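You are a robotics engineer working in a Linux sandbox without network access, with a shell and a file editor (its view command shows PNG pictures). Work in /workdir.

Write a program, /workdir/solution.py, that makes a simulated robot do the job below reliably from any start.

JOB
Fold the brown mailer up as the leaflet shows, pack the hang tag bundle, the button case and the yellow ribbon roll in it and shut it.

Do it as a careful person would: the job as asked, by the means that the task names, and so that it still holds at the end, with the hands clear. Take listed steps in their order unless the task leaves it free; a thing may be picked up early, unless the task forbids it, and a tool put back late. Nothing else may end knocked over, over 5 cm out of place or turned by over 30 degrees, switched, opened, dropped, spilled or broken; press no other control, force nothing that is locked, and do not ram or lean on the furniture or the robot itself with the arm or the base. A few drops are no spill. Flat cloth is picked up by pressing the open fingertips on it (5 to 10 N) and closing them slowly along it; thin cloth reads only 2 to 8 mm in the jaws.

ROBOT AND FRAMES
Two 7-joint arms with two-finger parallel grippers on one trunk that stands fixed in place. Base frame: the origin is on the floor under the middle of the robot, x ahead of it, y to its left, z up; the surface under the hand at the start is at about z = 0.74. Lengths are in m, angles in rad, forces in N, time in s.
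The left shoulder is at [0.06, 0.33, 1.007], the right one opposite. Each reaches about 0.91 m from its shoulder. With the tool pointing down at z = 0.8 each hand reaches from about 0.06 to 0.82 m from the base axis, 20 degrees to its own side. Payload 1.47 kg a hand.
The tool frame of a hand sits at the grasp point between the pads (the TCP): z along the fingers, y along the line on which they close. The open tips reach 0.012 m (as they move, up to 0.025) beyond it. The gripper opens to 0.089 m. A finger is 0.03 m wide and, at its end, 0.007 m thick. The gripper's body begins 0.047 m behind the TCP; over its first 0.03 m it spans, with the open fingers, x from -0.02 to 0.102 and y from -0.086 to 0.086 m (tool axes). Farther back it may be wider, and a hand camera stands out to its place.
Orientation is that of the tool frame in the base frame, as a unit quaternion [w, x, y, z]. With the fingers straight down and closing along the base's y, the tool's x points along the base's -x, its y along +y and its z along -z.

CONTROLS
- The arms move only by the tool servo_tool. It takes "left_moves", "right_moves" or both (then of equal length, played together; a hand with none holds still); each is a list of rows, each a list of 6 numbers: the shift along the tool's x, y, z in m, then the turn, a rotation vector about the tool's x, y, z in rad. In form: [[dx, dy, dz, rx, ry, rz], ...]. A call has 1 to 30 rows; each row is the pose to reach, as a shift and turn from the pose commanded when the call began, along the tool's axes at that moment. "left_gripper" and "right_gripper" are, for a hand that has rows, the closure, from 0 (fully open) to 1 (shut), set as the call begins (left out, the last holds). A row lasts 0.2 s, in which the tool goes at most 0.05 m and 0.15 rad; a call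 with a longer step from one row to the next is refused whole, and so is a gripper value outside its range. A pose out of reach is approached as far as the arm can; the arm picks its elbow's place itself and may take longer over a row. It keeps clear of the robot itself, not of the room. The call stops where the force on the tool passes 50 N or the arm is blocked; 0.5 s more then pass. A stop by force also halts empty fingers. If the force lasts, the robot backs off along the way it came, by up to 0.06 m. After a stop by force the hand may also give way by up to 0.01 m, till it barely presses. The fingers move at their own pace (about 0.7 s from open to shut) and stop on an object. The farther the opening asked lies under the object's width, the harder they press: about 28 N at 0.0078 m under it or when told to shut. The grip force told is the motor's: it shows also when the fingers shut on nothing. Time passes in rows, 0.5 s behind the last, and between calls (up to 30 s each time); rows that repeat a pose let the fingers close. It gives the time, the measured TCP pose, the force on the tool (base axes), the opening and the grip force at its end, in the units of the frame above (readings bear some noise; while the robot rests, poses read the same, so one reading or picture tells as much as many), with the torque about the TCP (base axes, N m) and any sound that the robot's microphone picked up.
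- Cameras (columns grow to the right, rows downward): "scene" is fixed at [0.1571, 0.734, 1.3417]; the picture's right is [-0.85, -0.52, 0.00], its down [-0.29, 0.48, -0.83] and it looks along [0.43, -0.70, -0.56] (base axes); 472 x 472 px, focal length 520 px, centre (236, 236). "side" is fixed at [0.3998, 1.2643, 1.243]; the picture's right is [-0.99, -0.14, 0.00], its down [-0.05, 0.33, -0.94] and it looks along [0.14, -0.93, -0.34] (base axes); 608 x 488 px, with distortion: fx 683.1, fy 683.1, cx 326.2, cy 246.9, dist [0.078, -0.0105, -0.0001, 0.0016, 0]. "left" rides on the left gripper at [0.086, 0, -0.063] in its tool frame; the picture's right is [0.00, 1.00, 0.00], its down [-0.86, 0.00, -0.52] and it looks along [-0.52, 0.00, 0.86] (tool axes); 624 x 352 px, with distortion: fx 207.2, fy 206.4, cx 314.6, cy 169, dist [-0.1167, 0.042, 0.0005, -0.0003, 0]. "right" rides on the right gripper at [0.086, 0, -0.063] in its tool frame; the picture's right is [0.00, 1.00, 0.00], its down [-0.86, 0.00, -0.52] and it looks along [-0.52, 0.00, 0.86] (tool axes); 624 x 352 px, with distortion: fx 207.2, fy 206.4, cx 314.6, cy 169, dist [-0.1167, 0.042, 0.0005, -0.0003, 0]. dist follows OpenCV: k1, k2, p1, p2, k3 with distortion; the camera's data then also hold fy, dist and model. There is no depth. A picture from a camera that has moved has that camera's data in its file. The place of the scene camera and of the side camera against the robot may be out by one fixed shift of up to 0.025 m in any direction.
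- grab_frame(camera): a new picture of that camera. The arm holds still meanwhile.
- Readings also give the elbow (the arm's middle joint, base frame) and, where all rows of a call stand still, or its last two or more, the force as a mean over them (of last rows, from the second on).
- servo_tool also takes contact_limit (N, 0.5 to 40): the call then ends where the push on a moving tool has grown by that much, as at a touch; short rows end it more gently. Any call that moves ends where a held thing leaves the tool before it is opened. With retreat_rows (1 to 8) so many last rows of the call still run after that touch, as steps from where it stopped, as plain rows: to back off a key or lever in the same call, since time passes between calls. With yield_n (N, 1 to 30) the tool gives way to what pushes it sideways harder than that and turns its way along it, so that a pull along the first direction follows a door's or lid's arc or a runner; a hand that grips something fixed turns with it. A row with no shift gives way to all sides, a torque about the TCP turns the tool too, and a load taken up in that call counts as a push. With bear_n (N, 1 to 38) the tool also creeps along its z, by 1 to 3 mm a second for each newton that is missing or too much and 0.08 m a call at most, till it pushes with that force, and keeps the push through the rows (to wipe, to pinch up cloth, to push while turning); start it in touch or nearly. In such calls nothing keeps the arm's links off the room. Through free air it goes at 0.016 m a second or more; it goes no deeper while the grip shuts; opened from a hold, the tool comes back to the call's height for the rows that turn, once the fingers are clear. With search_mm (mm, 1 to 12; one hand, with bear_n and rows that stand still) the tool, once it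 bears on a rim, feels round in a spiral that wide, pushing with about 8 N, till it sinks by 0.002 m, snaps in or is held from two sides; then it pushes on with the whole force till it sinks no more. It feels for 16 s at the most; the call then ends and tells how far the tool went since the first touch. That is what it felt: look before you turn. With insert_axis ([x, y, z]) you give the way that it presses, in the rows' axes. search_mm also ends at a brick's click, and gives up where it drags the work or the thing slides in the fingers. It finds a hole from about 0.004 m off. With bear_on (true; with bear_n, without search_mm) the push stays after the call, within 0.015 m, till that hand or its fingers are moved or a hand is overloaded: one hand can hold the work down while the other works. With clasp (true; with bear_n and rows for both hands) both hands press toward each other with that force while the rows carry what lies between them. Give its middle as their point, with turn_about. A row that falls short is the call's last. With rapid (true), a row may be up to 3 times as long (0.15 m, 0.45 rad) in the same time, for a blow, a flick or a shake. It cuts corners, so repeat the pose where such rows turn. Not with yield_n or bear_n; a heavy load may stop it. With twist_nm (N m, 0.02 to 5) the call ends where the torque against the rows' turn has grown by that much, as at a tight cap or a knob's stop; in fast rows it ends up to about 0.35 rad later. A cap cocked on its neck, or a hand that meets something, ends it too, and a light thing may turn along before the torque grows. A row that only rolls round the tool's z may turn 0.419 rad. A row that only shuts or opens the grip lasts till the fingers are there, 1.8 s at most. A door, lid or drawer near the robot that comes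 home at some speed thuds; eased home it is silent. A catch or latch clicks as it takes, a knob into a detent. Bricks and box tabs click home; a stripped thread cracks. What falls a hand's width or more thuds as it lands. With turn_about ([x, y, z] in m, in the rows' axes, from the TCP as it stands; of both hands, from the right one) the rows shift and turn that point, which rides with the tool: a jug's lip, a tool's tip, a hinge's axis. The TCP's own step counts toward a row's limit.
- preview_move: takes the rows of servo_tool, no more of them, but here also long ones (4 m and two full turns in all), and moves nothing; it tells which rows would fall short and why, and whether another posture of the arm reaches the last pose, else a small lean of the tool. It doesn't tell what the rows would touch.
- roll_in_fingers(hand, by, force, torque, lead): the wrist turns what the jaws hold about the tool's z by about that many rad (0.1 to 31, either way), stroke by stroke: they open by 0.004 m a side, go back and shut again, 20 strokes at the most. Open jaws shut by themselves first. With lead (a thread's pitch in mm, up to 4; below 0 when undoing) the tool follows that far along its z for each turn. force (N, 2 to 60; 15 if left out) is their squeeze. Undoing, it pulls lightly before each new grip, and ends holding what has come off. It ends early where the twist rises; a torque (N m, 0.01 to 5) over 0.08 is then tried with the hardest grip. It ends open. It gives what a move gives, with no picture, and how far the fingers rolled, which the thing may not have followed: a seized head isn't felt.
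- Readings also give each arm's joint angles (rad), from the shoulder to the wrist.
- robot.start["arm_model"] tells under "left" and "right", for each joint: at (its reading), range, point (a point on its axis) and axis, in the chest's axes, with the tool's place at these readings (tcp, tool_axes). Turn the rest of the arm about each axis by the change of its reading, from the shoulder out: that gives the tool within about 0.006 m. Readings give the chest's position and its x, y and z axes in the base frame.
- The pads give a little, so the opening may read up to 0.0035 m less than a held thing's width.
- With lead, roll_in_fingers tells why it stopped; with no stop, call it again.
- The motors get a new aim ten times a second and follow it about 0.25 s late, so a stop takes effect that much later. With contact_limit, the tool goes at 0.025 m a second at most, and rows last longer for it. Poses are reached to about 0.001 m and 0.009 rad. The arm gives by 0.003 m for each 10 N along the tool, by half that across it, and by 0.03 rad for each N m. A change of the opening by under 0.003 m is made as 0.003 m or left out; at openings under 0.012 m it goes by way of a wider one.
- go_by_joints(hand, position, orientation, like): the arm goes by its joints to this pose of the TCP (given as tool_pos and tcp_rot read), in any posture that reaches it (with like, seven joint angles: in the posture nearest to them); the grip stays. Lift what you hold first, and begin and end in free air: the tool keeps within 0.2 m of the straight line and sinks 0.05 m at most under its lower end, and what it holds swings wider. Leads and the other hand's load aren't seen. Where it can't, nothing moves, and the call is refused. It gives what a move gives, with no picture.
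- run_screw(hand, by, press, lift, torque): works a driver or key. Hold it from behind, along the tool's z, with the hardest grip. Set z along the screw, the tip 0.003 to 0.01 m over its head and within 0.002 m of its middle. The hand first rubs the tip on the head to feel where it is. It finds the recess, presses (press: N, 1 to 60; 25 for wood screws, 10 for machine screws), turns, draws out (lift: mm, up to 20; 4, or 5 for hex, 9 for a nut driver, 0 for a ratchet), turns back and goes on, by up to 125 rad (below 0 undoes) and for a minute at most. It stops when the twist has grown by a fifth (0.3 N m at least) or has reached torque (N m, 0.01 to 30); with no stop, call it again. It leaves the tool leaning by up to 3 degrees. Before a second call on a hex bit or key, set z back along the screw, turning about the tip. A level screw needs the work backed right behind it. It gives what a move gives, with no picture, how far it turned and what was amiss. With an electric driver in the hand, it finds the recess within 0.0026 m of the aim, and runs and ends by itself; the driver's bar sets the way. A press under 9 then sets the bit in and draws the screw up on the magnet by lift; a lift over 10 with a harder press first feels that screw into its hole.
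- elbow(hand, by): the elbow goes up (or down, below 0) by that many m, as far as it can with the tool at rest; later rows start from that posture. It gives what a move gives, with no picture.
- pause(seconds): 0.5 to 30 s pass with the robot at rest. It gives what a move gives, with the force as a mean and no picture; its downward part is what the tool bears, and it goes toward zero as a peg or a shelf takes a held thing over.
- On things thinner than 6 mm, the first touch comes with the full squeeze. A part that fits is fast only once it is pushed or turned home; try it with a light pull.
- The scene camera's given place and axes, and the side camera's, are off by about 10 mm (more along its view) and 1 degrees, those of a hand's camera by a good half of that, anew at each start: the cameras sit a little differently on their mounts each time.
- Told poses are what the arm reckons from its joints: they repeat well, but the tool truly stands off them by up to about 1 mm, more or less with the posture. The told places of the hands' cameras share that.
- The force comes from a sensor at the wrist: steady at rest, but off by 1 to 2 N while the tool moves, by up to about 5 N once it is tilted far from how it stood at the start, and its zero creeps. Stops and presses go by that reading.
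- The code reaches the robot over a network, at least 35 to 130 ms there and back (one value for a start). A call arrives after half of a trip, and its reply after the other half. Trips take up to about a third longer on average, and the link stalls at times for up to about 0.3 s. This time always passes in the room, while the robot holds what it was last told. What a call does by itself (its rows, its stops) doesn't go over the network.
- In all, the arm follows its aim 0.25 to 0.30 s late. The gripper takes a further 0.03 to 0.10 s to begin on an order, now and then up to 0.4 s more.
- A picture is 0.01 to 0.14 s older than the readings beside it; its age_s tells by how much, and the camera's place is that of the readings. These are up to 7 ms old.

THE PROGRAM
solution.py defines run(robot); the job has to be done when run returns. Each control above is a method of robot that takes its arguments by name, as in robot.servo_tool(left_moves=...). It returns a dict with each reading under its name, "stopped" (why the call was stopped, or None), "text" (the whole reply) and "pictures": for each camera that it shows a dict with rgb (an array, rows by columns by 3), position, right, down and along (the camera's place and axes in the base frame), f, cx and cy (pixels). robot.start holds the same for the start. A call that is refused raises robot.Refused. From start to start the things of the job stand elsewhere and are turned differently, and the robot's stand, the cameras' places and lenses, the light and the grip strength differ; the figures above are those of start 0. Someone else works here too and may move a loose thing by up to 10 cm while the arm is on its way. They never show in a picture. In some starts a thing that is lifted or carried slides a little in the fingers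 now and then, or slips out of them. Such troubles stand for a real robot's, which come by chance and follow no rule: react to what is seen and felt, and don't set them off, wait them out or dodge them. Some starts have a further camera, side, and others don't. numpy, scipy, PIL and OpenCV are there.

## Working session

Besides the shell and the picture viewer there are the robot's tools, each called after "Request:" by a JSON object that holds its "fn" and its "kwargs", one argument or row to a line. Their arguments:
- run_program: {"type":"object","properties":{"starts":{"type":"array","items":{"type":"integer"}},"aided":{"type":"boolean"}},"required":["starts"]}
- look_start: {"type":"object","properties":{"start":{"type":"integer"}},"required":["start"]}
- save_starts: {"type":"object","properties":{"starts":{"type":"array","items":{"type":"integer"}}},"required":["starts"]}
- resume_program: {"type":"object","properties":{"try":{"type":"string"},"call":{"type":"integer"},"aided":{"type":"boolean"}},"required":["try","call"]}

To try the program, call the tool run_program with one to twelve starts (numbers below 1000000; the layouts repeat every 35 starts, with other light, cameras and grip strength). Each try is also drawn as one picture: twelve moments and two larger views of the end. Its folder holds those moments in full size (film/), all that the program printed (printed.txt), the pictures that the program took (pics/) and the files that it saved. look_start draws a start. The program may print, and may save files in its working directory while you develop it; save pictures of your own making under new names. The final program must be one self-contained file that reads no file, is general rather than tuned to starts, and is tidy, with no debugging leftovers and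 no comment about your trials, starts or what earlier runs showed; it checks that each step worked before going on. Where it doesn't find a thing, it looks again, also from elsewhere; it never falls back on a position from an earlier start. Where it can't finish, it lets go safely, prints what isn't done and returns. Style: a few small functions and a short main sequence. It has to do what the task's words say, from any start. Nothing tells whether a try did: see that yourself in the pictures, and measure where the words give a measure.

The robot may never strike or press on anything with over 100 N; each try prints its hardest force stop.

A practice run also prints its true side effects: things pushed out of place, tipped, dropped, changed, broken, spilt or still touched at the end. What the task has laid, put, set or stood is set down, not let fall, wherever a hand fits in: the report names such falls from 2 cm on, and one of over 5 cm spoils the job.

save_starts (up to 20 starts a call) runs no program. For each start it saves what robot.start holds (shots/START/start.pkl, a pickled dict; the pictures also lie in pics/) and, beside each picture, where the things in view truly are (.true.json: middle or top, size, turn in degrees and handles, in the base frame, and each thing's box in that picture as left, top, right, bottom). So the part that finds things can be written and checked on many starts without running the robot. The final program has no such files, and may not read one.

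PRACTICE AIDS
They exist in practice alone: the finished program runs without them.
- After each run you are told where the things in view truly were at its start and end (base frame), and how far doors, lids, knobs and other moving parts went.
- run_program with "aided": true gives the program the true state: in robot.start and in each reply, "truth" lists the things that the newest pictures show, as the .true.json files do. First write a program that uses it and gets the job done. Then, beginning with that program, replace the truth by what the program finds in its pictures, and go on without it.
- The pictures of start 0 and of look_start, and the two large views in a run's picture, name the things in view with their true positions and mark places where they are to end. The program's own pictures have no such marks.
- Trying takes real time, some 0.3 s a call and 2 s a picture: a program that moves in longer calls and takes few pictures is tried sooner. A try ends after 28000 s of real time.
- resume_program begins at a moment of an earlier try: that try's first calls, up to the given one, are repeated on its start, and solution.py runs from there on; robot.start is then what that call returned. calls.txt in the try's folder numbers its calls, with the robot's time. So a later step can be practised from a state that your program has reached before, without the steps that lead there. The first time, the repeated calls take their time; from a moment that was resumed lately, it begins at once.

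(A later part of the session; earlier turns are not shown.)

```bash
cd /workdir; wc -l parts/*.py; cat parts/5_fold.py
```

```text
  259 parts/1_base.py
   72 parts/2_model.py
  239 parts/3_vision.py
  187 parts/4_things.py
  428 parts/5_fold.py
   66 parts/6_main.py
  103 parts/dev.py
 1354 total
# ------------------------------------------------------------ moving the mailer

def at_edge(edge):
    """The blank with its front wall out over the table's edge, turned to suit the right arm."""
    return Mailer(edge + 72, 50, -65)


def way_to_edge(box, edge):
    """Poses of the blank: to where it has room to turn, round, and out to the edge."""
    goal = at_edge(edge)
    yaw = wrap(goal.yaw, box.yaw)
    stops = np.array([[*(box.place + box.turn @ PIVOT), box.yaw], [*turning_spot(edge), box.yaw],
                      [*turning_spot(edge), yaw], [*(goal.place + goal.turn @ PIVOT), yaw]])
    way = [stops[0]]
    for a, b in zip(stops, stops[1:]):
        way += list(np.linspace(a, b, int(np.linalg.norm((b - a) * (1, 1, 1, 5)) / 25) + 2)[1:])
    return [Mailer(*(stop[:3] - rot(stop[3] * Z) @ PIVOT)[:2], stop[3]) for stop in way]


def in_corner(box, corner, camera=Y, height=-1.8, gap=0.5):
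    """Shut fingers on the table, in the corner between an ear and a side wall."""
    return box.pose(np.r_[corner * (np.array([151, 77]) + gap), height], -Z, camera)


def over_edge(path, edge):
    """Ease the fingers up where their path comes back onto the table."""
    return [raised(b, 2.3 * (abs(b[0][0] - edge) < 40 and b[0][0] > a[0][0])) for a, b in zip(path, path[1:])]


def stroke(way, corner):
    """As much of the way as the arms can go with the right hand in this corner."""
    for n, box in enumerate(way):
        poses = {s: in_corner(box, s * corner) for s in HAND}
        reach = [np.linalg.norm(stretch(s, poses[s])) for s in HAND]
        apart = poses[-1][0][1] - poses[1][0][1]
        if abs(box.yaw - way[0].yaw) > 92 or apart < 45 or min(reach) < 240 or max(reach) > 700:
            return way[:n]
    return way


def drag_to_edge(job):
    """Slide the flat blank between two fingertips, in as many strokes as it takes."""
    arms = job.arms
    for _ in range(8):
        if job.box.is_near(at_edge(job.edge), 9, 4):
            return
        way = way_to_edge(job.box, job.edge)
        corner = max(np.array([(1, 1), (1, -1), (-1, 1), (-1, -1)]), key=lambda c: len(stroke(way, c)))
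        way = stroke(way, corner)
        if len(way) < 2:
            raise Trouble('the blank is out of reach')
        cameras = {s: Y * np.sign(way[len(way) // 2].turn[:, 1] @ heading(25 * s)) for s in HAND}

        def cage(box, **place):
            return {s: in_corner(box, s * corner, cameras[s], **place) for s in HAND}

        arms.enter(cage(way[0], height=24, gap=8), grip={-1: 0, 1: 0})
        if not arms.move(cage(way[0], height=4, gap=8), step=4, touch=5):
            arms.move({s: [cage(way[0], gap=8)[s], cage(way[0])[s]] for s in HAND}, step=3)
            arms.move({s: over_edge([cage(box)[s] for box in way], job.edge) for s in HAND}, step=13)
            arms.move(cage(way[-1], height=2, gap=4))
            job.box = way[-1]
        job.look()
    raise Trouble('the blank did not get to the edge of the table')


def centre(job, y=MIDDLE):
    """Slide the mailer by its front wall to where both arms work best, unless it is there."""
    arms, goal = job.arms, Mailer(max(500, job.edge + 85), y, -90, job.box.folds)
    if job.box.is_near(goal, 20, 7):
        return
    s = 1 if job.box.place[1] + y < 200 else -1

    def on_wall(box, height, out=0):
        return box.pose((0, -59 - out, height), -Z, s * X)

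    out = 45 * cs(job.box.folds['front wall'])[0]
    arms.enter({s: on_wall(job.box, 80, out)}, grip={s: 34})
    arms.move({s: [on_wall(job.box, 42, out), on_wall(job.box, 38)]}, step=10)
    pinch_card(arms, s)
    arms.move({s: on_wall(goal, 39)}, step=15, turn=4.5)
    arms.grip({s: 30})
    job.box = goal
    job.look()


def pinch_card(arms, *sides):
    arms.grip(dict.fromkeys(sides, 0))
    check_card(arms, *sides)


def check_card(arms, *sides):
    if not all(1 < arms.width(s) < 9 for s in sides):
        raise Trouble('the card is not in the fingers')


def check_free(arms, side):
    if np.linalg.norm(arms.reading[HAND[side] + '_wrist_force'][:2]) > 9:
        raise Trouble('the card is caught on something')


# -------------------------------------------------------- front and back walls

def press_down(arms, side, pose):
    """Come down the last bit onto the card and bear on it."""
    arms.move({side: raised(pose, 16)}, step=20)
    arms.move({side: pose}, step=4)


def on_base(box):
    return box.pose((-30, 18, -2.5), lean(24, 90), -X)


def on_side_wall(box, side):
    """Open fingers pressing a flat side wall to the table."""
    return box.pose((190 * side, 0, -7.5), lean(15, 90 - 90 * side), side * X, tip(70, 15))


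def under_front(box, angle, tilt=45, push=2):
    """Shut fingers, from the robot's side, under the front wall at an angle."""
    along, face = rot(-angle * X) @ -Y, rot(-angle * X) @ Z
    fingers, flat = lean(tilt, -90), rot(tilt * X) @ Y
    crease = np.array([-30, push - 59, 1.5])
    if angle < 90 - tilt:
        point = crease + 63 * along - 1.5 * face + 14 * fingers - 6.3 * flat
    else:
        point = crease + 49 * along - (1.5 + 5 * abs(flat @ face)) * face
    return box.pose(point, fingers, -X)


def under_lid(box, angle, x=-48):
    """Shut left fingers behind the lid, which is in line with the back wall at an angle."""
    along, face = rot(angle * X) @ Y, rot(angle * X) @ Z
    tilt, azimuth = (np.interp(angle, (26, 80, 120, 150), v) for v in ((55, 50, 35, 25), (190, 175, 135, 120)))
    tool = axes(lean(tilt, azimuth), heading(azimuth - 90))
    depth = np.clip((x + 77) / max(tool[0, 2], 0.1), 0, 35)
    corners = np.array([(i, j * (5 + k / 12), -k) for i, j, k in product((-15, 15), (-1, 1), (0, depth))]) @ tool.T
    point = (x, 59, 1.5) + 198 * along - (1.5 + (corners @ face).max()) * face
    return box.pose(point, tool[:, 2], tool[:, 0])


def crease_front(job):
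    """Lift the front wall from below, where it stands out over the table's edge."""
    drag_to_edge(job)
    arms, box = job.arms, job.box
    arms.enter({-1: raised(on_base(box), 40), 1: under_front(box, 60, 25, -70)}, grip={-1: 0, 1: 0})
    press_down(arms, -1, on_base(box))
    arms.move({1: [under_front(box, 20, 25, -14), under_front(box, 0, 25, -12)]}, step=20)
    arms.move({1: [under_front(box, angle, 25, 1) for angle in (0, 5, 10, 15)]}, step=4)
    arms.move({1: [under_front(box, angle, np.interp(angle, (15, 40), (25, 45))) for angle in range(20, 101, 5)]},
              step=6, wait=10)
    arms.move({1: [under_front(box, angle, push=0) for angle in (90, 80, 70, 60)] + [under_front(box, 60, push=-25)]},
              step=12)


def crease_back(job):
    """Press the sprung front wall down so that the lid tips up, get under the lid and lift it."""
    arms, box = job.arms, job.box

    def on_front(angle):
        c, s = cs(angle)
        return box.pose((30, -59 - 34 * c + 6.5 * s, 2 + 34 * s), -Z, X)

    front, above = box.folds['front wall'], box.pose((30, -70, 90), -Z, X)
    holding = box.pose((20, -5, -2), lean(18, -45), X)
    arms.enter({1: above, -1: under_lid(box, 30, -190)}, grip={-1: 0, 1: 0})
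    arms.move({1: on_front(front + 10), -1: under_lid(box, 26, -165)}, step=20)
    arms.move({1: [on_front(angle) for angle in np.linspace(front, 0, 5)]}, step=6)
    arms.move({-1: under_lid(box, 26)}, step=20)
    arms.move({1: [on_front(20), on_front(40), above]}, step=8)
    arms.move({1: raised(holding, 60)}, step=20)
    press_down(arms, 1, holding)
    arms.move({-1: [under_lid(box, angle) for angle in range(32, 97, 8)]}, step=18, wait=10)
    arms.move({-1: [under_lid(box, angle) for angle in range(88, 23, -8)] + [under_lid(box, 24, -170)]}, step=25)


def raise_front(job):
    """Overbend the front wall so that it springs back to upright."""
    arms, box = job.arms, job.box
    arms.enter({-1: raised(on_base(box), 100), 1: under_front(box, 60, push=-50)}, grip={-1: 0, 1: 0})
    press_down(arms, -1, on_base(box))
    arms.move({1: under_front(box, 25, push=-10)}, step=10)
    arms.move({1: [under_front(box, angle) for angle in np.linspace(30, 141, 13)]}, step=6, wait=40)
    arms.move({1: [under_front(box, angle, push=0) for angle in range(130, 69, -10)]}, step=12)
    arms.move({1: under_front(box, 70, push=-25)})


def raise_back(job):
    """Overbend the back wall, by the lid, so that it springs back to upright."""
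    arms, box = job.arms, job.box
    arms.enter({-1: under_lid(box, 26, -170), 1: raised(on_side_wall(box, 1), 100)}, grip={-1: 0, 1: 70})
    press_down(arms, 1, on_side_wall(box, 1))
    arms.move({-1: under_lid(box, 26)}, step=20)
    arms.move({-1: [under_lid(box, angle) for angle in range(32, 153, 8)]}, step=18, wait=40)
    arms.move({-1: [under_lid(box, angle) for angle in range(144, 63, -8)] + [under_lid(box, 64, -170)]}, step=25)


# ---------------------------------------------------------- ears and side walls

def behind_ear(box, side, end, angle, gap=0):
    """Shut fingers on the outside of the back (end 1) or front (end -1) ear at an angle."""
    c, s = cs(angle)
    along, face = np.array([side * c, -end * s, 0]), np.array([side * s, end * c, 0])
    azimuth = np.interp(angle, (0, 45, 90, 150), (15, 0, -20, -50) if end > 0 else (-30, -25, -20, -15))
    fingers = lean(np.interp(angle, (0, 90, 150), (45, 42, 36)), azimuth) * (side, 1, 1)
    camera = heading(azimuth + 90) * (side, 1, 1)
    corners = np.array(list(product((-15, 15), (-5, 5), [0]))) @ axes(fingers, camera).T
    touching = np.average(corners, axis=0, weights=np.exp(-(corners @ face) / 2))
    point = (90 * side, 60 * end, 0) + (38 - touching @ along) * along + (1.5 + gap - (corners @ face).min()) * face
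    return box.pose(point + (6 - corners[:, 2].min()) * Z, fingers, camera)


def fold_ears(job, side):
    """Overbend the two ears of one side so that they stay turned in."""
    centre(job)
    arms, box = job.arms, job.box
    arms.enter({-side: raised(on_side_wall(box, -side), 100), side: drawn_back(behind_ear(box, side, 1, -15, 12), 120)},
               grip={-side: 70, side: 0})
    press_down(arms, -side, on_side_wall(box, -side))
    for end, most in ((1, 150), (-1, 144)):
        start = behind_ear(box, side, end, -15, 12)
        arms.move({side: [drawn_back(start, 75), start]}, step=25)
        arms.move({side: [behind_ear(box, side, end, angle) for angle in np.linspace(-5, most, 14)]}, step=9, wait=30)
        arms.move({side: [behind_ear(box, side, end, angle) for angle in np.linspace(most, 75, 6)]}, step=12)
        arms.move({side: drawn_back(arms.aim[side], 90)})


def on_front_wall(box, side, lift=0, roll=0):
    """The jaws round the front wall, with the mailer lifted and rolled by them."""
    turn = rot(side * roll * Y)
    return box.pose(turn @ (52 * side, -59, 34) + lift * Z, turn @ lean(25, 90 - 90 * side), side * X)


def at_side(box, side, x, z, tilt, width, y=-28, slant=35):
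    """The outer fingertip at (x, z) beside a side wall; the hand slants forward, clear of the lid."""
    c, s = cs(tilt)
    point = side * (x - c * width / 2), y, z + s * width / 2
    return box.pose(point, rot(side * tilt * Y) @ lean(slant, -90), Y, tip(width, -15))


def raise_side(arms, box, side):
    """Lift the mailer to get a finger under a side wall, stand that up and turn its top in."""
    def under(angle, radius=112):
        c, s = cs(angle)
        return at_side(box, side, 96.7 + radius * c, radius * s - 3.5, 55, 0)

    holding = on_front_wall(box, -side)
    # The shoulder is turned round first, or the hand would dip on its way to the side.
    arms.swing(side, arms.aim[side], SHOULDER_POSTURE)
    arms.enter({-side: drawn_back(holding, 70), side: at_side(box, side, 260, 70, 55, 0)},
               {-side: 40, side: 0}, {side: SIDE_POSTURE})
    arms.move({-side: holding, side: at_side(box, side, 250, 22, 55, 0)}, step=15)
    pinch_card(arms, -side)
    arms.move({-side: on_front_wall(box, -side, 35, 8)}, step=8)
    check_card(arms, -side)
    arms.move({side: at_side(box, side, 203, 22, 55, 0)}, step=10)
    arms.move({-side: holding, side: under(23)}, step=8)
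    arms.move({side: [under(angle) for angle in range(30, 91, 10)] + [under(88, 100)]}, step=12)
    check_free(arms, side)
    arms.move({side: at_side(box, side, 131, 54, 55, 48)}, grip={side: 48}, step=20, wait=2)
    arms.move({side: [at_side(box, side, x, z, tilt, 48) for x, z, tilt in ((100, 52, 55), (98.5, 51, 40), (97.5, 50, 27))]},
              step=6, turn=4)
    check_free(arms, side)


def tuck_in_side(arms, box, side, depth):
    """Close the jaws down on a side wall so that its tabs sink into their slots."""
    arms.move({side: [at_side(box, side, 96.5, 47, 0, 48), at_side(box, side, 96, 25, 0, 48, -22, 28)]}, step=5, turn=4)
    check_free(arms, side)
    for width, z in ((38, 19), (30, 14), (24, 12), (17, 12), (12, 18)):
        arms.move({side: at_side(box, side, 95.5, z, 0, width, -22, 28)}, grip={side: width}, step=10, wait=2)
    arms.grip({side: 6})
    arms.move({side: raised(arms.aim[side], -depth)}, step=3, wait=2)
    arms.grip({side: 24})


def press_side_home(arms, box, side):
    def on_top(height):
        return box.pose((88 * side, -4, height), lean(25, -90), Y, tip(0, -15))

    arms.move({side: arms.shifted(side, box.turn @ (0, -30, 80))})
    arms.move({side: [on_top(82), on_top(70)]}, grip={side: 0}, step=8)
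    check_free(arms, side)
    arms.move({side: on_top(55)}, step=3, wait=3)
    arms.move({side: [on_top(85), raised(box.pose((100 * side, -50, 85), lean(25, -90), Y), 20)]})


def roll_side(job, side):
    """Stand a side wall up, roll its inner wall over the ears and lock it till it clicks."""
    centre(job)
    arms, box, clicks = job.arms, job.box, job.arms.clicks
    first = box.folds[HAND[-side] + ' outer wall'] < 45
    raise_side(arms, box, side)
    if first:
        # Nothing holds the back wall upright yet, so the free hand does while its ear is trapped.
        arms.grip({-side: 30})
        arms.move({-side: drawn_back(arms.aim[-side], 70)})
        arms.move({-side: [under_lid(box, 110, -200), under_lid(box, 68, -200), under_lid(box, 68)]}, grip={-side: 0})
        arms.move({-side: [under_lid(box, angle) for angle in (80, 90, 98)]}, step=10)
    for depth in (12, 13, 14, 15):
        tuck_in_side(arms, box, side, depth)
        if first and depth == 12:
            arms.move({-side: [under_lid(box, 75), under_lid(box, 75, -200)]})
        press_side_home(arms, box, side)
        if arms.clicks >= clicks + 2:
            break
        arms.move({side: at_side(box, side, 100, 85, 0, 48, -45)}, grip={side: 48}, wait=3)
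    else:
        raise Trouble(f'the {HAND[side]} wall did not click home')
    if not first:
        arms.grip({-side: 30})
        arms.move({-side: drawn_back(arms.aim[-side], 70)})


# ---------------------------------------------------------------------- the lid

def on_lid(tilt, point):
    """A point of the lid, which has come forward from upright by tilt; z runs from its crease to the tuck flap's."""
    return (0, 59, 64.5) + rot(tilt * X) @ point


def on_tuck(box, angle, tilt=0):
    """The right jaws round the tuck flap, from the side."""
    flap = rot((tilt + angle) * X)
    return box.pose(on_lid(tilt, (52, 0, 114.4)) + flap @ (32 * Z), flap @ lean(70, 0), flap @ -Z)


def on_wing(box, side, angle, tilt=3):
    """The jaws round a wing of the lid."""
    lid, along = rot(tilt * X), heading(-angle) * (side, 1, 1)
    return box.pose(on_lid(tilt, (82 * side, 0, 66) + 20 * along), lid @ (-along - Z) / np.sqrt(2), lid @ Z)


def lid_press(box, tilt, along=114.4):
    return box.pose(on_lid(tilt, (15, 0, along)) + 3 * Z, lean(12, 0), Y)


def astride(box, tilt, angle, slant):
    """Open jaws over the ridge between lid and tuck flap, which set the angles of both."""
    point = on_lid(tilt, (5, 0, 114.4)) + rot((tilt + angle) * X) @ (0, 1.5, 33)
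    return box.pose(point, lean(slant, -90), -X, tip(43, 0, -21.5))


def backstop(box, gap):
    """Open left fingers behind the back wall."""
    return box.pose((0, 60.5 + gap, 30), rot(-12 * X) @ lean(30, 180), Y, tip(70, -15))


def bend_lid_back(job):
    """Take the forward set out of the lid, whose wing would be in the way of the second side wall."""
    centre(job)
    arms, box = job.arms, job.box

    def before_lid(tilt):
        return box.pose(on_lid(tilt, (-35, -1.5, 95)), lean(45, -90), Y, tip(0, 15))

    holding = on_front_wall(box, 1)
    arms.enter({1: drawn_back(holding, 70), -1: before_lid(40)}, grip={1: 40, -1: 0})
    arms.move({1: holding}, step=15)
    pinch_card(arms, 1)
    arms.move({-1: [before_lid(tilt) for tilt in (15, 0, -12, -24)]}, step=10, wait=25)
    arms.move({-1: [before_lid(tilt) for tilt in (-5, 15, 40)]}, step=15)
    arms.grip({1: 30})
    arms.move({1: drawn_back(holding, 70)})


def fold_tuck(job):
    centre(job)
    arms, box = job.arms, job.box
    tilt, angle = box.folds['lid'] + box.folds['back wall'] - 90, box.folds['tuck flap']
    start, holding = on_tuck(box, angle, tilt), on_front_wall(box, -1)
    arms.enter({1: drawn_back(start, 90), -1: drawn_back(holding, 80)}, grip={1: 50, -1: 26})
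    arms.move({1: start, -1: holding}, step=20)
    pinch_card(arms, -1, 1)
    arms.move({1: [on_tuck(box, a) for a in np.linspace(angle, 115, 8)]}, step=10, wait=30)
    arms.move({1: [on_tuck(box, a) for a in (100, 86, 72)]}, step=10)
    arms.grip({1: 24, -1: 24})
    arms.move({1: drawn_back(arms.aim[1], 110), -1: drawn_back(holding, 90)})
    arms.move({-1: arms.shifted(-1, box.turn @ (-60, 0, 30))})


def release_wing(arms, box, side):
    arms.grip({side: 16})
    arms.move({side: drawn_back(on_wing(box, side, 90, 30), 60)}, step=15)
    arms.move({side: [arms.shifted(side, box.turn @ (55 * side, 0, 0)),
                      box.pose((200 * side, -20, 220), lean(35, -90), Y)]})
    arms.withdraw(box.place, [side])


def fold_wings(job):
    """Fold both wings in, lead them inside the walls and leave the lid half lowered."""
    centre(job)
    arms, box = job.arms, job.box
    tilt = box.folds['lid'] + box.folds['back wall'] - 90
    start = {s: on_wing(box, s, box.folds[HAND[s] + ' lid wing'], tilt) for s in HAND}
    arms.enter({s: drawn_back(on_wing(box, s, 0), 150) for s in HAND}, {-1: 50, 1: 50}, dict.fromkeys(HAND, WING_POSTURE))
    # With the elbows high the wrists would straighten and flip half way through the fold.
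    for s in HAND:
        arms.lower_elbow(s, 230)
    arms.move({s: [drawn_back(start[s], 65), start[s]] for s in HAND}, step=20)
    pinch_card(arms, -1, 1)
    arms.move({s: [on_wing(box, s, a) for a in np.linspace(box.folds[HAND[s] + ' lid wing'], 93, 8)] for s in HAND},
              step=10)
    arms.move({s: [on_wing(box, s, 93, t) for t in (10, 20, 30)] for s in HAND}, step=8)
    release_wing(arms, box, 1)
    arms.enter({1: raised(lid_press(box, 30), 30)}, grip={1: 0})
    arms.move({1: raised(lid_press(box, 30), -1)}, step=8)
    release_wing(arms, box, -1)
    arms.move({1: [lid_press(box, t) for t in (37, 44, 52)]}, step=8, wait=25)
    arms.move({1: [lid_press(box, t) for t in (44, 36, 28)]}, step=10)


def shut(job):
    """Bend the tuck flap in behind the front wall and press the lid home."""
    arms, box = job.arms, job.box
    tilt, angle = box.folds['lid'] + box.folds['back wall'] - 90, box.folds['tuck flap']
    arms.enter({-1: raised(backstop(box, 30), 60)}, grip={-1: 70})
    arms.move({-1: [backstop(box, 15), backstop(box, 0.5)]}, step=10)
    arms.enter({1: raised(astride(box, tilt, angle, 0), 25)}, grip={1: 43})
    course = [(tilt, angle + 5, 0), (tilt + 2, 86, 0), (tilt + 3, 98, 0), (tilt + 4, 110, 0),
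              (50, 112, 10), (58, 112, 18), (64, 111, 24), (69, 106, 28)]
    arms.move({1: [astride(box, *point) for point in course]}, step=4)
    arms.move({1: raised(arms.aim[1], 60)}, grip={1: 60}, step=8)
    arms.move({1: raised(lid_press(box, 65, 100), 25)}, grip={1: 0})
    arms.move({1: [lid_press(box, t, 100) for t in (70, 80, 86, 92.5)]}, step=6, wait=25)
    arms.move({1: raised(arms.aim[1], 40), -1: backstop(box, 20)}, step=12)
```

```bash
cd /workdir; cat parts/1_base.py parts/2_model.py parts/6_main.py
```

```text
"""Fold a roll-end mailer, pack three things in it and shut it.

Lengths are in mm, angles in degrees and heights count from the table top.
Side -1 is left and +1 is right. A pose is a pair (place, rotation matrix).
The mailer's own frame lies on the table under the middle of its base, with y
toward the lid and x toward the right wall.
"""
from contextlib import suppress
from functools import partial
from itertools import product

import cv2
import numpy as np
from scipy.ndimage import map_coordinates
from scipy.optimize import least_squares
from scipy.spatial.transform import Rotation

HAND = {-1: 'left', 1: 'right'}
X, Y, Z = np.eye(3)
TABLE = 740 * Z
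OPEN = 89
SAFE_HEIGHT = 270
TRIES = 3
SURVEY_POSTURE = [0.47, -0.45, 0, 2.15, 0, 1.45, -2.67]
WATCH_POSTURE = [0.41, -0.02, 0, 1.69, 0, 1.48, 1.99]
SHOULDER_POSTURE = [-2.1, 0, 2.5, 1.69, 0, 1.48, 1.99]
SIDE_POSTURE = [-2.1, 1.1, 2.1, 2.7, -0.2, 0.3, 0.4]
WING_POSTURE = [1.88, -1.6, -1.24, 1.97, -0.9, 1.3, -0.86]


class Trouble(Exception):
    """Something did not go as it should."""


# ------------------------------------------------------------------ geometry

def cs(angle):
    return np.cos(np.radians(angle)), np.sin(np.radians(angle))


def wrap(angle, middle=0, period=360):
    return (angle - middle + period / 2) % period - period / 2 + middle


def rot(vector):
    """The turn about a vector by its length in degrees."""
    return cv2.Rodrigues(np.radians(vector))[0]


def heading(azimuth):
    return np.array([*cs(azimuth), 0])


def bearing(vector):
    return np.degrees(np.arctan2(vector[1], vector[0]))


def lean(tilt, azimuth):
    """Where the fingers point when the hand leans toward an azimuth."""
    c, s = cs(tilt)
    return -s * heading(azimuth) - c * Z


def axes(fingers, camera):
    """The tool's axes, from the way the fingers point and the camera's side."""
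    x = camera - fingers * (camera @ fingers)
    x = x / np.linalg.norm(x)
    return np.stack([x, np.cross(fingers, x), fingers], axis=1)


def tip(width=0, x=0, y=0):
    """A point at the finger ends, in tool axes; they draw back as they open."""
    return np.array([x, y, np.sqrt(55 ** 2 - (width / 2 - 9) ** 2) - 29.8])


def shoulder(side):
    return np.array([60, -330 * side, 267])


def stretch(side, pose):
    """The way from the shoulder to the wrist."""
    return pose[0] - 247 * pose[1][:, 2] - shoulder(side)


def raised(pose, by):
    return pose[0] + by * Z, pose[1]


def drawn_back(pose, by):
    return pose[0] - by * pose[1][:, 2], pose[1]


def aloft(pose, height=SAFE_HEIGHT):
    return raised(pose, max(0, height - pose[0][2]))


# -------------------------------------------------------------------- motion

def swing_and_twist(side, rotation):
    """A rotation as numbers that can be blended within the wrist's range."""
    axis = np.cross(-Z, rotation[:, 2])
    size = np.linalg.norm(axis)
    swing = axis / max(size, 1e-9) * np.degrees(np.arctan2(size, -rotation[2, 2]))
    twist = bearing(rot(-swing) @ rotation[:, 0])
    return np.array([*swing[:2], wrap(twist, 45 * side)])


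def blend(side, a, b, share):
    turn = (1 - share) * swing_and_twist(side, a[1]) + share * swing_and_twist(side, b[1])
    return a[0] + share * (b[0] - a[0]), rot(turn * (1, 1, 0)) @ axes(-Z, heading(turn[2]))


def rows_needed(side, a, b, step, turn):
    change = swing_and_twist(side, b[1]) - swing_and_twist(side, a[1])
    angle = np.linalg.norm(change[:2]) + abs(change[2])
    return int(max(np.linalg.norm(b[0] - a[0]) / step, angle / turn)) + 1


def fill_in(start, stations, step, turn):
    """Short rows through a list of stations, each of which is {side: pose}."""
    rows = []
    for a, b in zip([start] + stations, stations):
        n = max(rows_needed(s, a[s], b[s], step, turn) for s in b)
        rows += [{s: blend(s, a[s], b[s], (i + 1) / n) for s in b} for i in range(n)]
    return rows


def within_reach(side, pose, ends):
    """Shift a pose on the way between two ends sideways if the arm would be too cramped or too stretched."""
    reaches = [np.linalg.norm(stretch(side, end)) for end in ends]
    x, y, z = stretch(side, pose)
    least_x = np.sqrt(max(0, min(245, min(reaches) - 10) ** 2 - y * y - z * z))
    too_near = least_x - x if abs(x) < least_x else 0
    too_far = max(0, np.hypot(x, y) - np.sqrt(max(702, *reaches) ** 2 - z * z))
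    return pose[0] + too_near * X - too_far * heading(bearing((x, y))), pose[1]


class Arms:
    """Moves the two hands through poses given in the base frame."""

    def __init__(self, robot):
        self.robot = robot
        self.reading = dict(robot.start)
        self.aim = {s: self.pose(s) for s in HAND}
        self.clicks = 0

    def call(self, control, **arguments):
        try:
            reply = getattr(self.robot, control)(**arguments)
        except self.robot.Refused as refusal:
            raise Trouble(f'the robot refused a call: {refusal}')
        self.reading.update(reply)
        self.clicks += str(reply.get('heard')).count('click')
        return reply

    def pose(self, side):
        place = 1000 * np.array(self.reading[HAND[side] + '_tool_pos']) - TABLE
        return place, Rotation.from_quat(np.roll(self.reading[HAND[side] + '_tcp_rot'], -1)).as_matrix()

    def width(self, side):
        return 1000 * self.reading[HAND[side] + '_gripper_width']

    def joints(self, side):
        return np.array(self.reading[HAND[side] + '_joint angles'])

    def is_twisted(self, side):
        """Whether the wrist is bent the other way than when the hand hangs down."""
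        return abs(self.joints(side)[4]) > 1.6 or self.joints(side)[5] < 0

    def shifted(self, side, by):
        return self.aim[side][0] + by, self.aim[side][1]

    def move(self, paths, step=36, turn=7.5, grip=None, wait=0, touch=None):
        """Follow {side: pose or list of poses}; True if a touch ended the move.

        step and turn limit each row of 0.2 s, grip is {side: opening}, wait
        counts the rows at rest that follow and touch is a force in N.
        """
        paths = {**{s: self.aim[s] for s in grip or {}}, **paths}
        paths = {s: p if isinstance(p, list) else [p] for s, p in paths.items()}
        stations = [{s: p[min(i, len(p) - 1)] for s, p in paths.items()}
                    for i in range(max(map(len, paths.values())))]
        *way, end = fill_in(self.aim, stations, step, turn)
        rows = [{s: within_reach(s, row[s], (self.aim[s], end[s])) for s in row} for row in way] + [end] * (wait + 1)
        options = {HAND[s] + '_gripper': float(np.interp(w, (0, 45, OPEN), (1, 0.5, 0)))
                   for s, w in (grip or {}).items()}
        if touch:
            options['contact_limit'] = touch
        while rows:
            rows = fill_in(self.aim, rows, 49, 8.4)
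            batch, rows = rows[:20], rows[20:]
            stop = self.play(batch, options)
            if stop and 'left the tool' in stop:
                gaps = [sum(np.linalg.norm(p[0] - self.aim[s][0]) for s, p in row.items()) for row in batch]
                rows = batch[np.argmin(gaps):] + rows
            elif stop and touch and 'as was asked' in stop:
                return True
            elif stop:
                raise Trouble(f'a move was cut short: {stop}')
        return False

    def play(self, rows, options):
        """Send one batch of rows; tells why it stopped, if it did."""
        moves = {}
        for s in rows[0]:
            place, back = self.aim[s][0], self.aim[s][1].T
            moves[HAND[s] + '_moves'] = [
                np.r_[back @ (row[s][0] - place) / 1000, Rotation.from_matrix(back @ row[s][1]).as_rotvec()].tolist()
                for row in rows]
        reply = self.call('servo_tool', **moves, **options)
        stop = reply['stopped'] or ('out of reach' if 'out of reach' in reply['text'] else None)
        self.aim.update({s: self.pose(s) for s in (HAND if reply['stopped'] else rows[0])} if stop else rows[-1])
        return stop

    def grip(self, openings):
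        self.move({}, grip=openings, wait=4)

    def enter(self, poses, grip=None, postures=None):
        """Come down to these poses from above; postures is {side: joint angles} to start from."""
        for s, joints in (postures or {}).items():
            self.swing(s, aloft(poses[s], SAFE_HEIGHT + 70), joints)
        self.move({s: [aloft(p), p] for s, p in poses.items()}, grip=grip)

    def swing(self, side, pose, joints):
        """Go to a pose by the joints, ending near these joint angles."""
        reply = self.call('go_by_joints', hand=HAND[side], position=((pose[0] + TABLE) / 1000).tolist(),
                          orientation=np.roll(Rotation.from_matrix(pose[1]).as_quat(), 1).tolist(), like=joints)
        self.aim[side] = self.pose(side) if reply['stopped'] else pose
        if reply['stopped']:
            raise Trouble(f'a swing of the arm was cut short: {reply["stopped"]}')

    def lower_elbow(self, side, height):
        for _ in range(4):
            above = self.reading[HAND[side] + '_elbow'][2] - (height + TABLE[2]) / 1000
            if above > 0.02:
                self.call('elbow', hand=HAND[side], by=-min(above, 0.08))

    def withdraw(self, spot, sides=HAND):
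        """Lift the hands clear, open, with their cameras facing a spot from both sides."""
        middle = np.array([np.clip(spot[0], 420, 560), np.clip(spot[1], -60, 110), 360])
        poses = {s: (middle - 140 * s * Y, axes(-Z, -s * Y)) for s in sides}
        with suppress(Trouble):
            self.move({s: [aloft(self.aim[s]), aloft(self.aim[s], 350) if self.is_twisted(s) else poses[s]]
                       for s in sides})
        for s in sides:
            off_posture = np.abs(self.joints(s) - WATCH_POSTURE)[[0, 2, 4]].max() > 0.3
            if off_posture or np.linalg.norm(self.pose(s)[0] - poses[s][0]) > 2.5:
                self.swing(s, poses[s], WATCH_POSTURE)
        if min(self.width(s) for s in sides) < OPEN - 3:
            self.grip(dict.fromkeys(sides, OPEN))

    def let_go(self):
        """Ease the fingers off whatever they hold and back away from it."""
        self.grip({s: min(OPEN, self.width(s) + 16) for s in HAND})
        low = [s for s in HAND if self.aim[s][0][2] < SAFE_HEIGHT]
        if low:
            self.move({s: drawn_back(self.aim[s], 70) for s in low}, step=12)


# ---------------------------------------------------------- the mailer's shape

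def panel_table():
    """name: (parent, way out from the crease, the crease's distance, outline on the flat blank)."""
    def both(half):
        return half + [(-x, y) for x, y in half[::-1]]

    table = {
        'base': (None, Y, 0, both([(93.3, -59), (93.3, 59)])),
        'front wall': ('base', -Y, 59, both([(90, -59), (90, -122), (11, -122), (6, -113)])),
        'back wall': ('base', Y, 59, both([(90, 59), (90, 122)])),
        'lid': ('back wall', Y, 122, both([(82, 122), (82, 236.5)])),
        'tuck flap': ('lid', Y, 236.5, both([(76, 236.5), (76, 273), (69, 286.5), (56, 292.3)])),
    }
    ear = [(90, 62), (139, 62), (143, 67), (143, 104), (120, 117), (90, 119)]
    wing = [(82, 123.5), (96, 129), (108, 137.5), (134.5, 172), (134.5, 210), (82, 228)]
    for s, side in HAND.items():
        for name, parent, crease, outline in (
                ('front ear', 'front wall', 90, [(x, -y) for x, y in ear]),
                ('back ear', 'back wall', 90, ear),
                ('outer wall', 'base', 93.3, [(93.3, -59), (156.3, -59), (156.3, 59), (93.3, 59)]),
                ('wall top', f'{side} outer wall', 156.3, [(156.3, -55), (163, -55), (163, 55), (156.3, 55)]),
                ('inner wall', f'{side} wall top', 163, [(163, -55), (223, -52), (223, 52), (163, 55)]),
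                ('lid wing', 'lid', 82, wing)):
            table[f'{side} {name}'] = (parent, s * X, crease, [(s * x, y) for x, y in outline])
    return table


def rim_points(outline):
    """Points all round a panel, on each of its two faces."""
    corners = np.array(outline, float)
    ring = np.vstack([np.linspace(a, b, int(np.linalg.norm(b - a) / 9) + 1, endpoint=False)
                      for a, b in zip(corners, np.roll(corners, -1, axis=0))])
    return np.vstack([np.c_[ring, np.full(len(ring), z)] for z in (0, 3)])


PANELS = panel_table()
RIMS = {name: rim_points(panel[3]) for name, panel in PANELS.items()}
FACE_ENDS = np.cumsum([len(rim) // 2 for rim in RIMS.values() for _ in range(2)])[:-1]


class Mailer:
    """Where the mailer is and how far each of its creases is folded."""

    def __init__(self, x, y, yaw, folds=None):
        self.place, self.yaw = np.array([x, y, 0.0]), yaw
        self.turn = rot(yaw * Z)
        self.folds = {**dict.fromkeys(list(PANELS)[1:], 0.0), **(folds or {})}

    def moved(self, shift=(0, 0), turn=0, folds=None):
        return Mailer(*(self.place[:2] + shift), self.yaw + turn, {**self.folds, **(folds or {})})

    def points(self):
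        """The rims of all panels in the base frame."""
        frames = {'base': (self.turn, self.place)}
        for name, angle in self.folds.items():
            parent, way, distance, _ = PANELS[name]
            turn, place = frames[parent]
            fold = rot(angle * (way[1] * X - way[0] * Y))
            crease = distance * way + 1.5 * Z
            frames[name] = turn @ fold, place + turn @ (crease - fold @ crease)
        return np.vstack([RIMS[name] @ turn.T + place for name, (turn, place) in frames.items()])

    def pose(self, point, fingers, camera, tool=tip()):
        """The hand pose that puts a point of the tool on a point of the mailer's frame."""
        rotation = self.turn @ axes(fingers, camera)
        return self.place + self.turn @ point - rotation @ tool, rotation

    def is_near(self, other, distance, angle):
        return np.linalg.norm(self.place - other.place) < distance and abs(wrap(self.yaw - other.yaw)) < angle


# --------------------------------------------------------------- main sequence

def prepare(job):
    if job.box is None:
        job.survey()
    clear_table(job)


def ears(side):
    return {f'{HAND[side]} front ear': 90, f'{HAND[side]} back ear': 90}


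def walls(side):
    parts = [f'{HAND[side]} {part}' for part in ('outer wall', 'wall top', 'inner wall')]
    return dict.fromkeys(parts + ['front wall', 'back wall'], 90)


# what is done, how, and the angles at which the creases should then rest
STEPS = [
    ('make room', prepare, {}),
    ('crease the front wall', crease_front, {'front wall': 50}),
    ('crease the back wall', crease_back, {'back wall': 42, 'front wall': 38}),
    ('stand the front wall up', raise_front, {'front wall': 80}),
    ('stand the back wall up', raise_back, {'back wall': 80, 'lid': 9}),
    ('fold the right ears in', partial(fold_ears, side=1), ears(1)),
    ('fold the left ears in', partial(fold_ears, side=-1), ears(-1)),
    ('roll the right wall in', partial(roll_side, side=1), walls(1)),
    ('bend the lid back', bend_lid_back, {'lid': -2}),
    ('roll the left wall in', partial(roll_side, side=-1), walls(-1)),
    ('pack the things', pack, {}),
    ('fold the tuck flap', fold_tuck, {'tuck flap': 65, 'lid': 5}),
    ('fold the wings in', fold_wings, {'lid': 35, 'left lid wing': 85, 'right lid wing': 85}),
    ('shut the lid', shut, {'lid': 90, 'tuck flap': 90}),
]


def carry_out(job, action, folds):
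    """Do one step and look whether it worked; try again if it did not."""
    for _ in range(TRIES):
        try:
            action(job)
            trouble = None
        except Trouble as error:
            trouble = error
            job.arms.let_go()
        if job.box:
            job.look(folds)
            short = [name for name, angle in folds.items() if job.box.folds[name] < angle - 15]
            if not short and not trouble:
                return
            trouble = trouble or Trouble(f'not folded far enough: {", ".join(short)}')
    raise trouble


def run(robot):
    job = Job(robot)
    for n, (_, action, folds) in enumerate(STEPS):
        try:
            carry_out(job, action, folds)
        except Trouble as trouble:
            print(f'Gave up: {trouble}. Not done: {"; ".join(step[0] for step in STEPS[n:])}.')
            with suppress(Trouble):
                job.arms.let_go()
                job.arms.withdraw(job.box.place if job.box else 450 * X)
            return
    print('The mailer is folded, packed and shut.')
```

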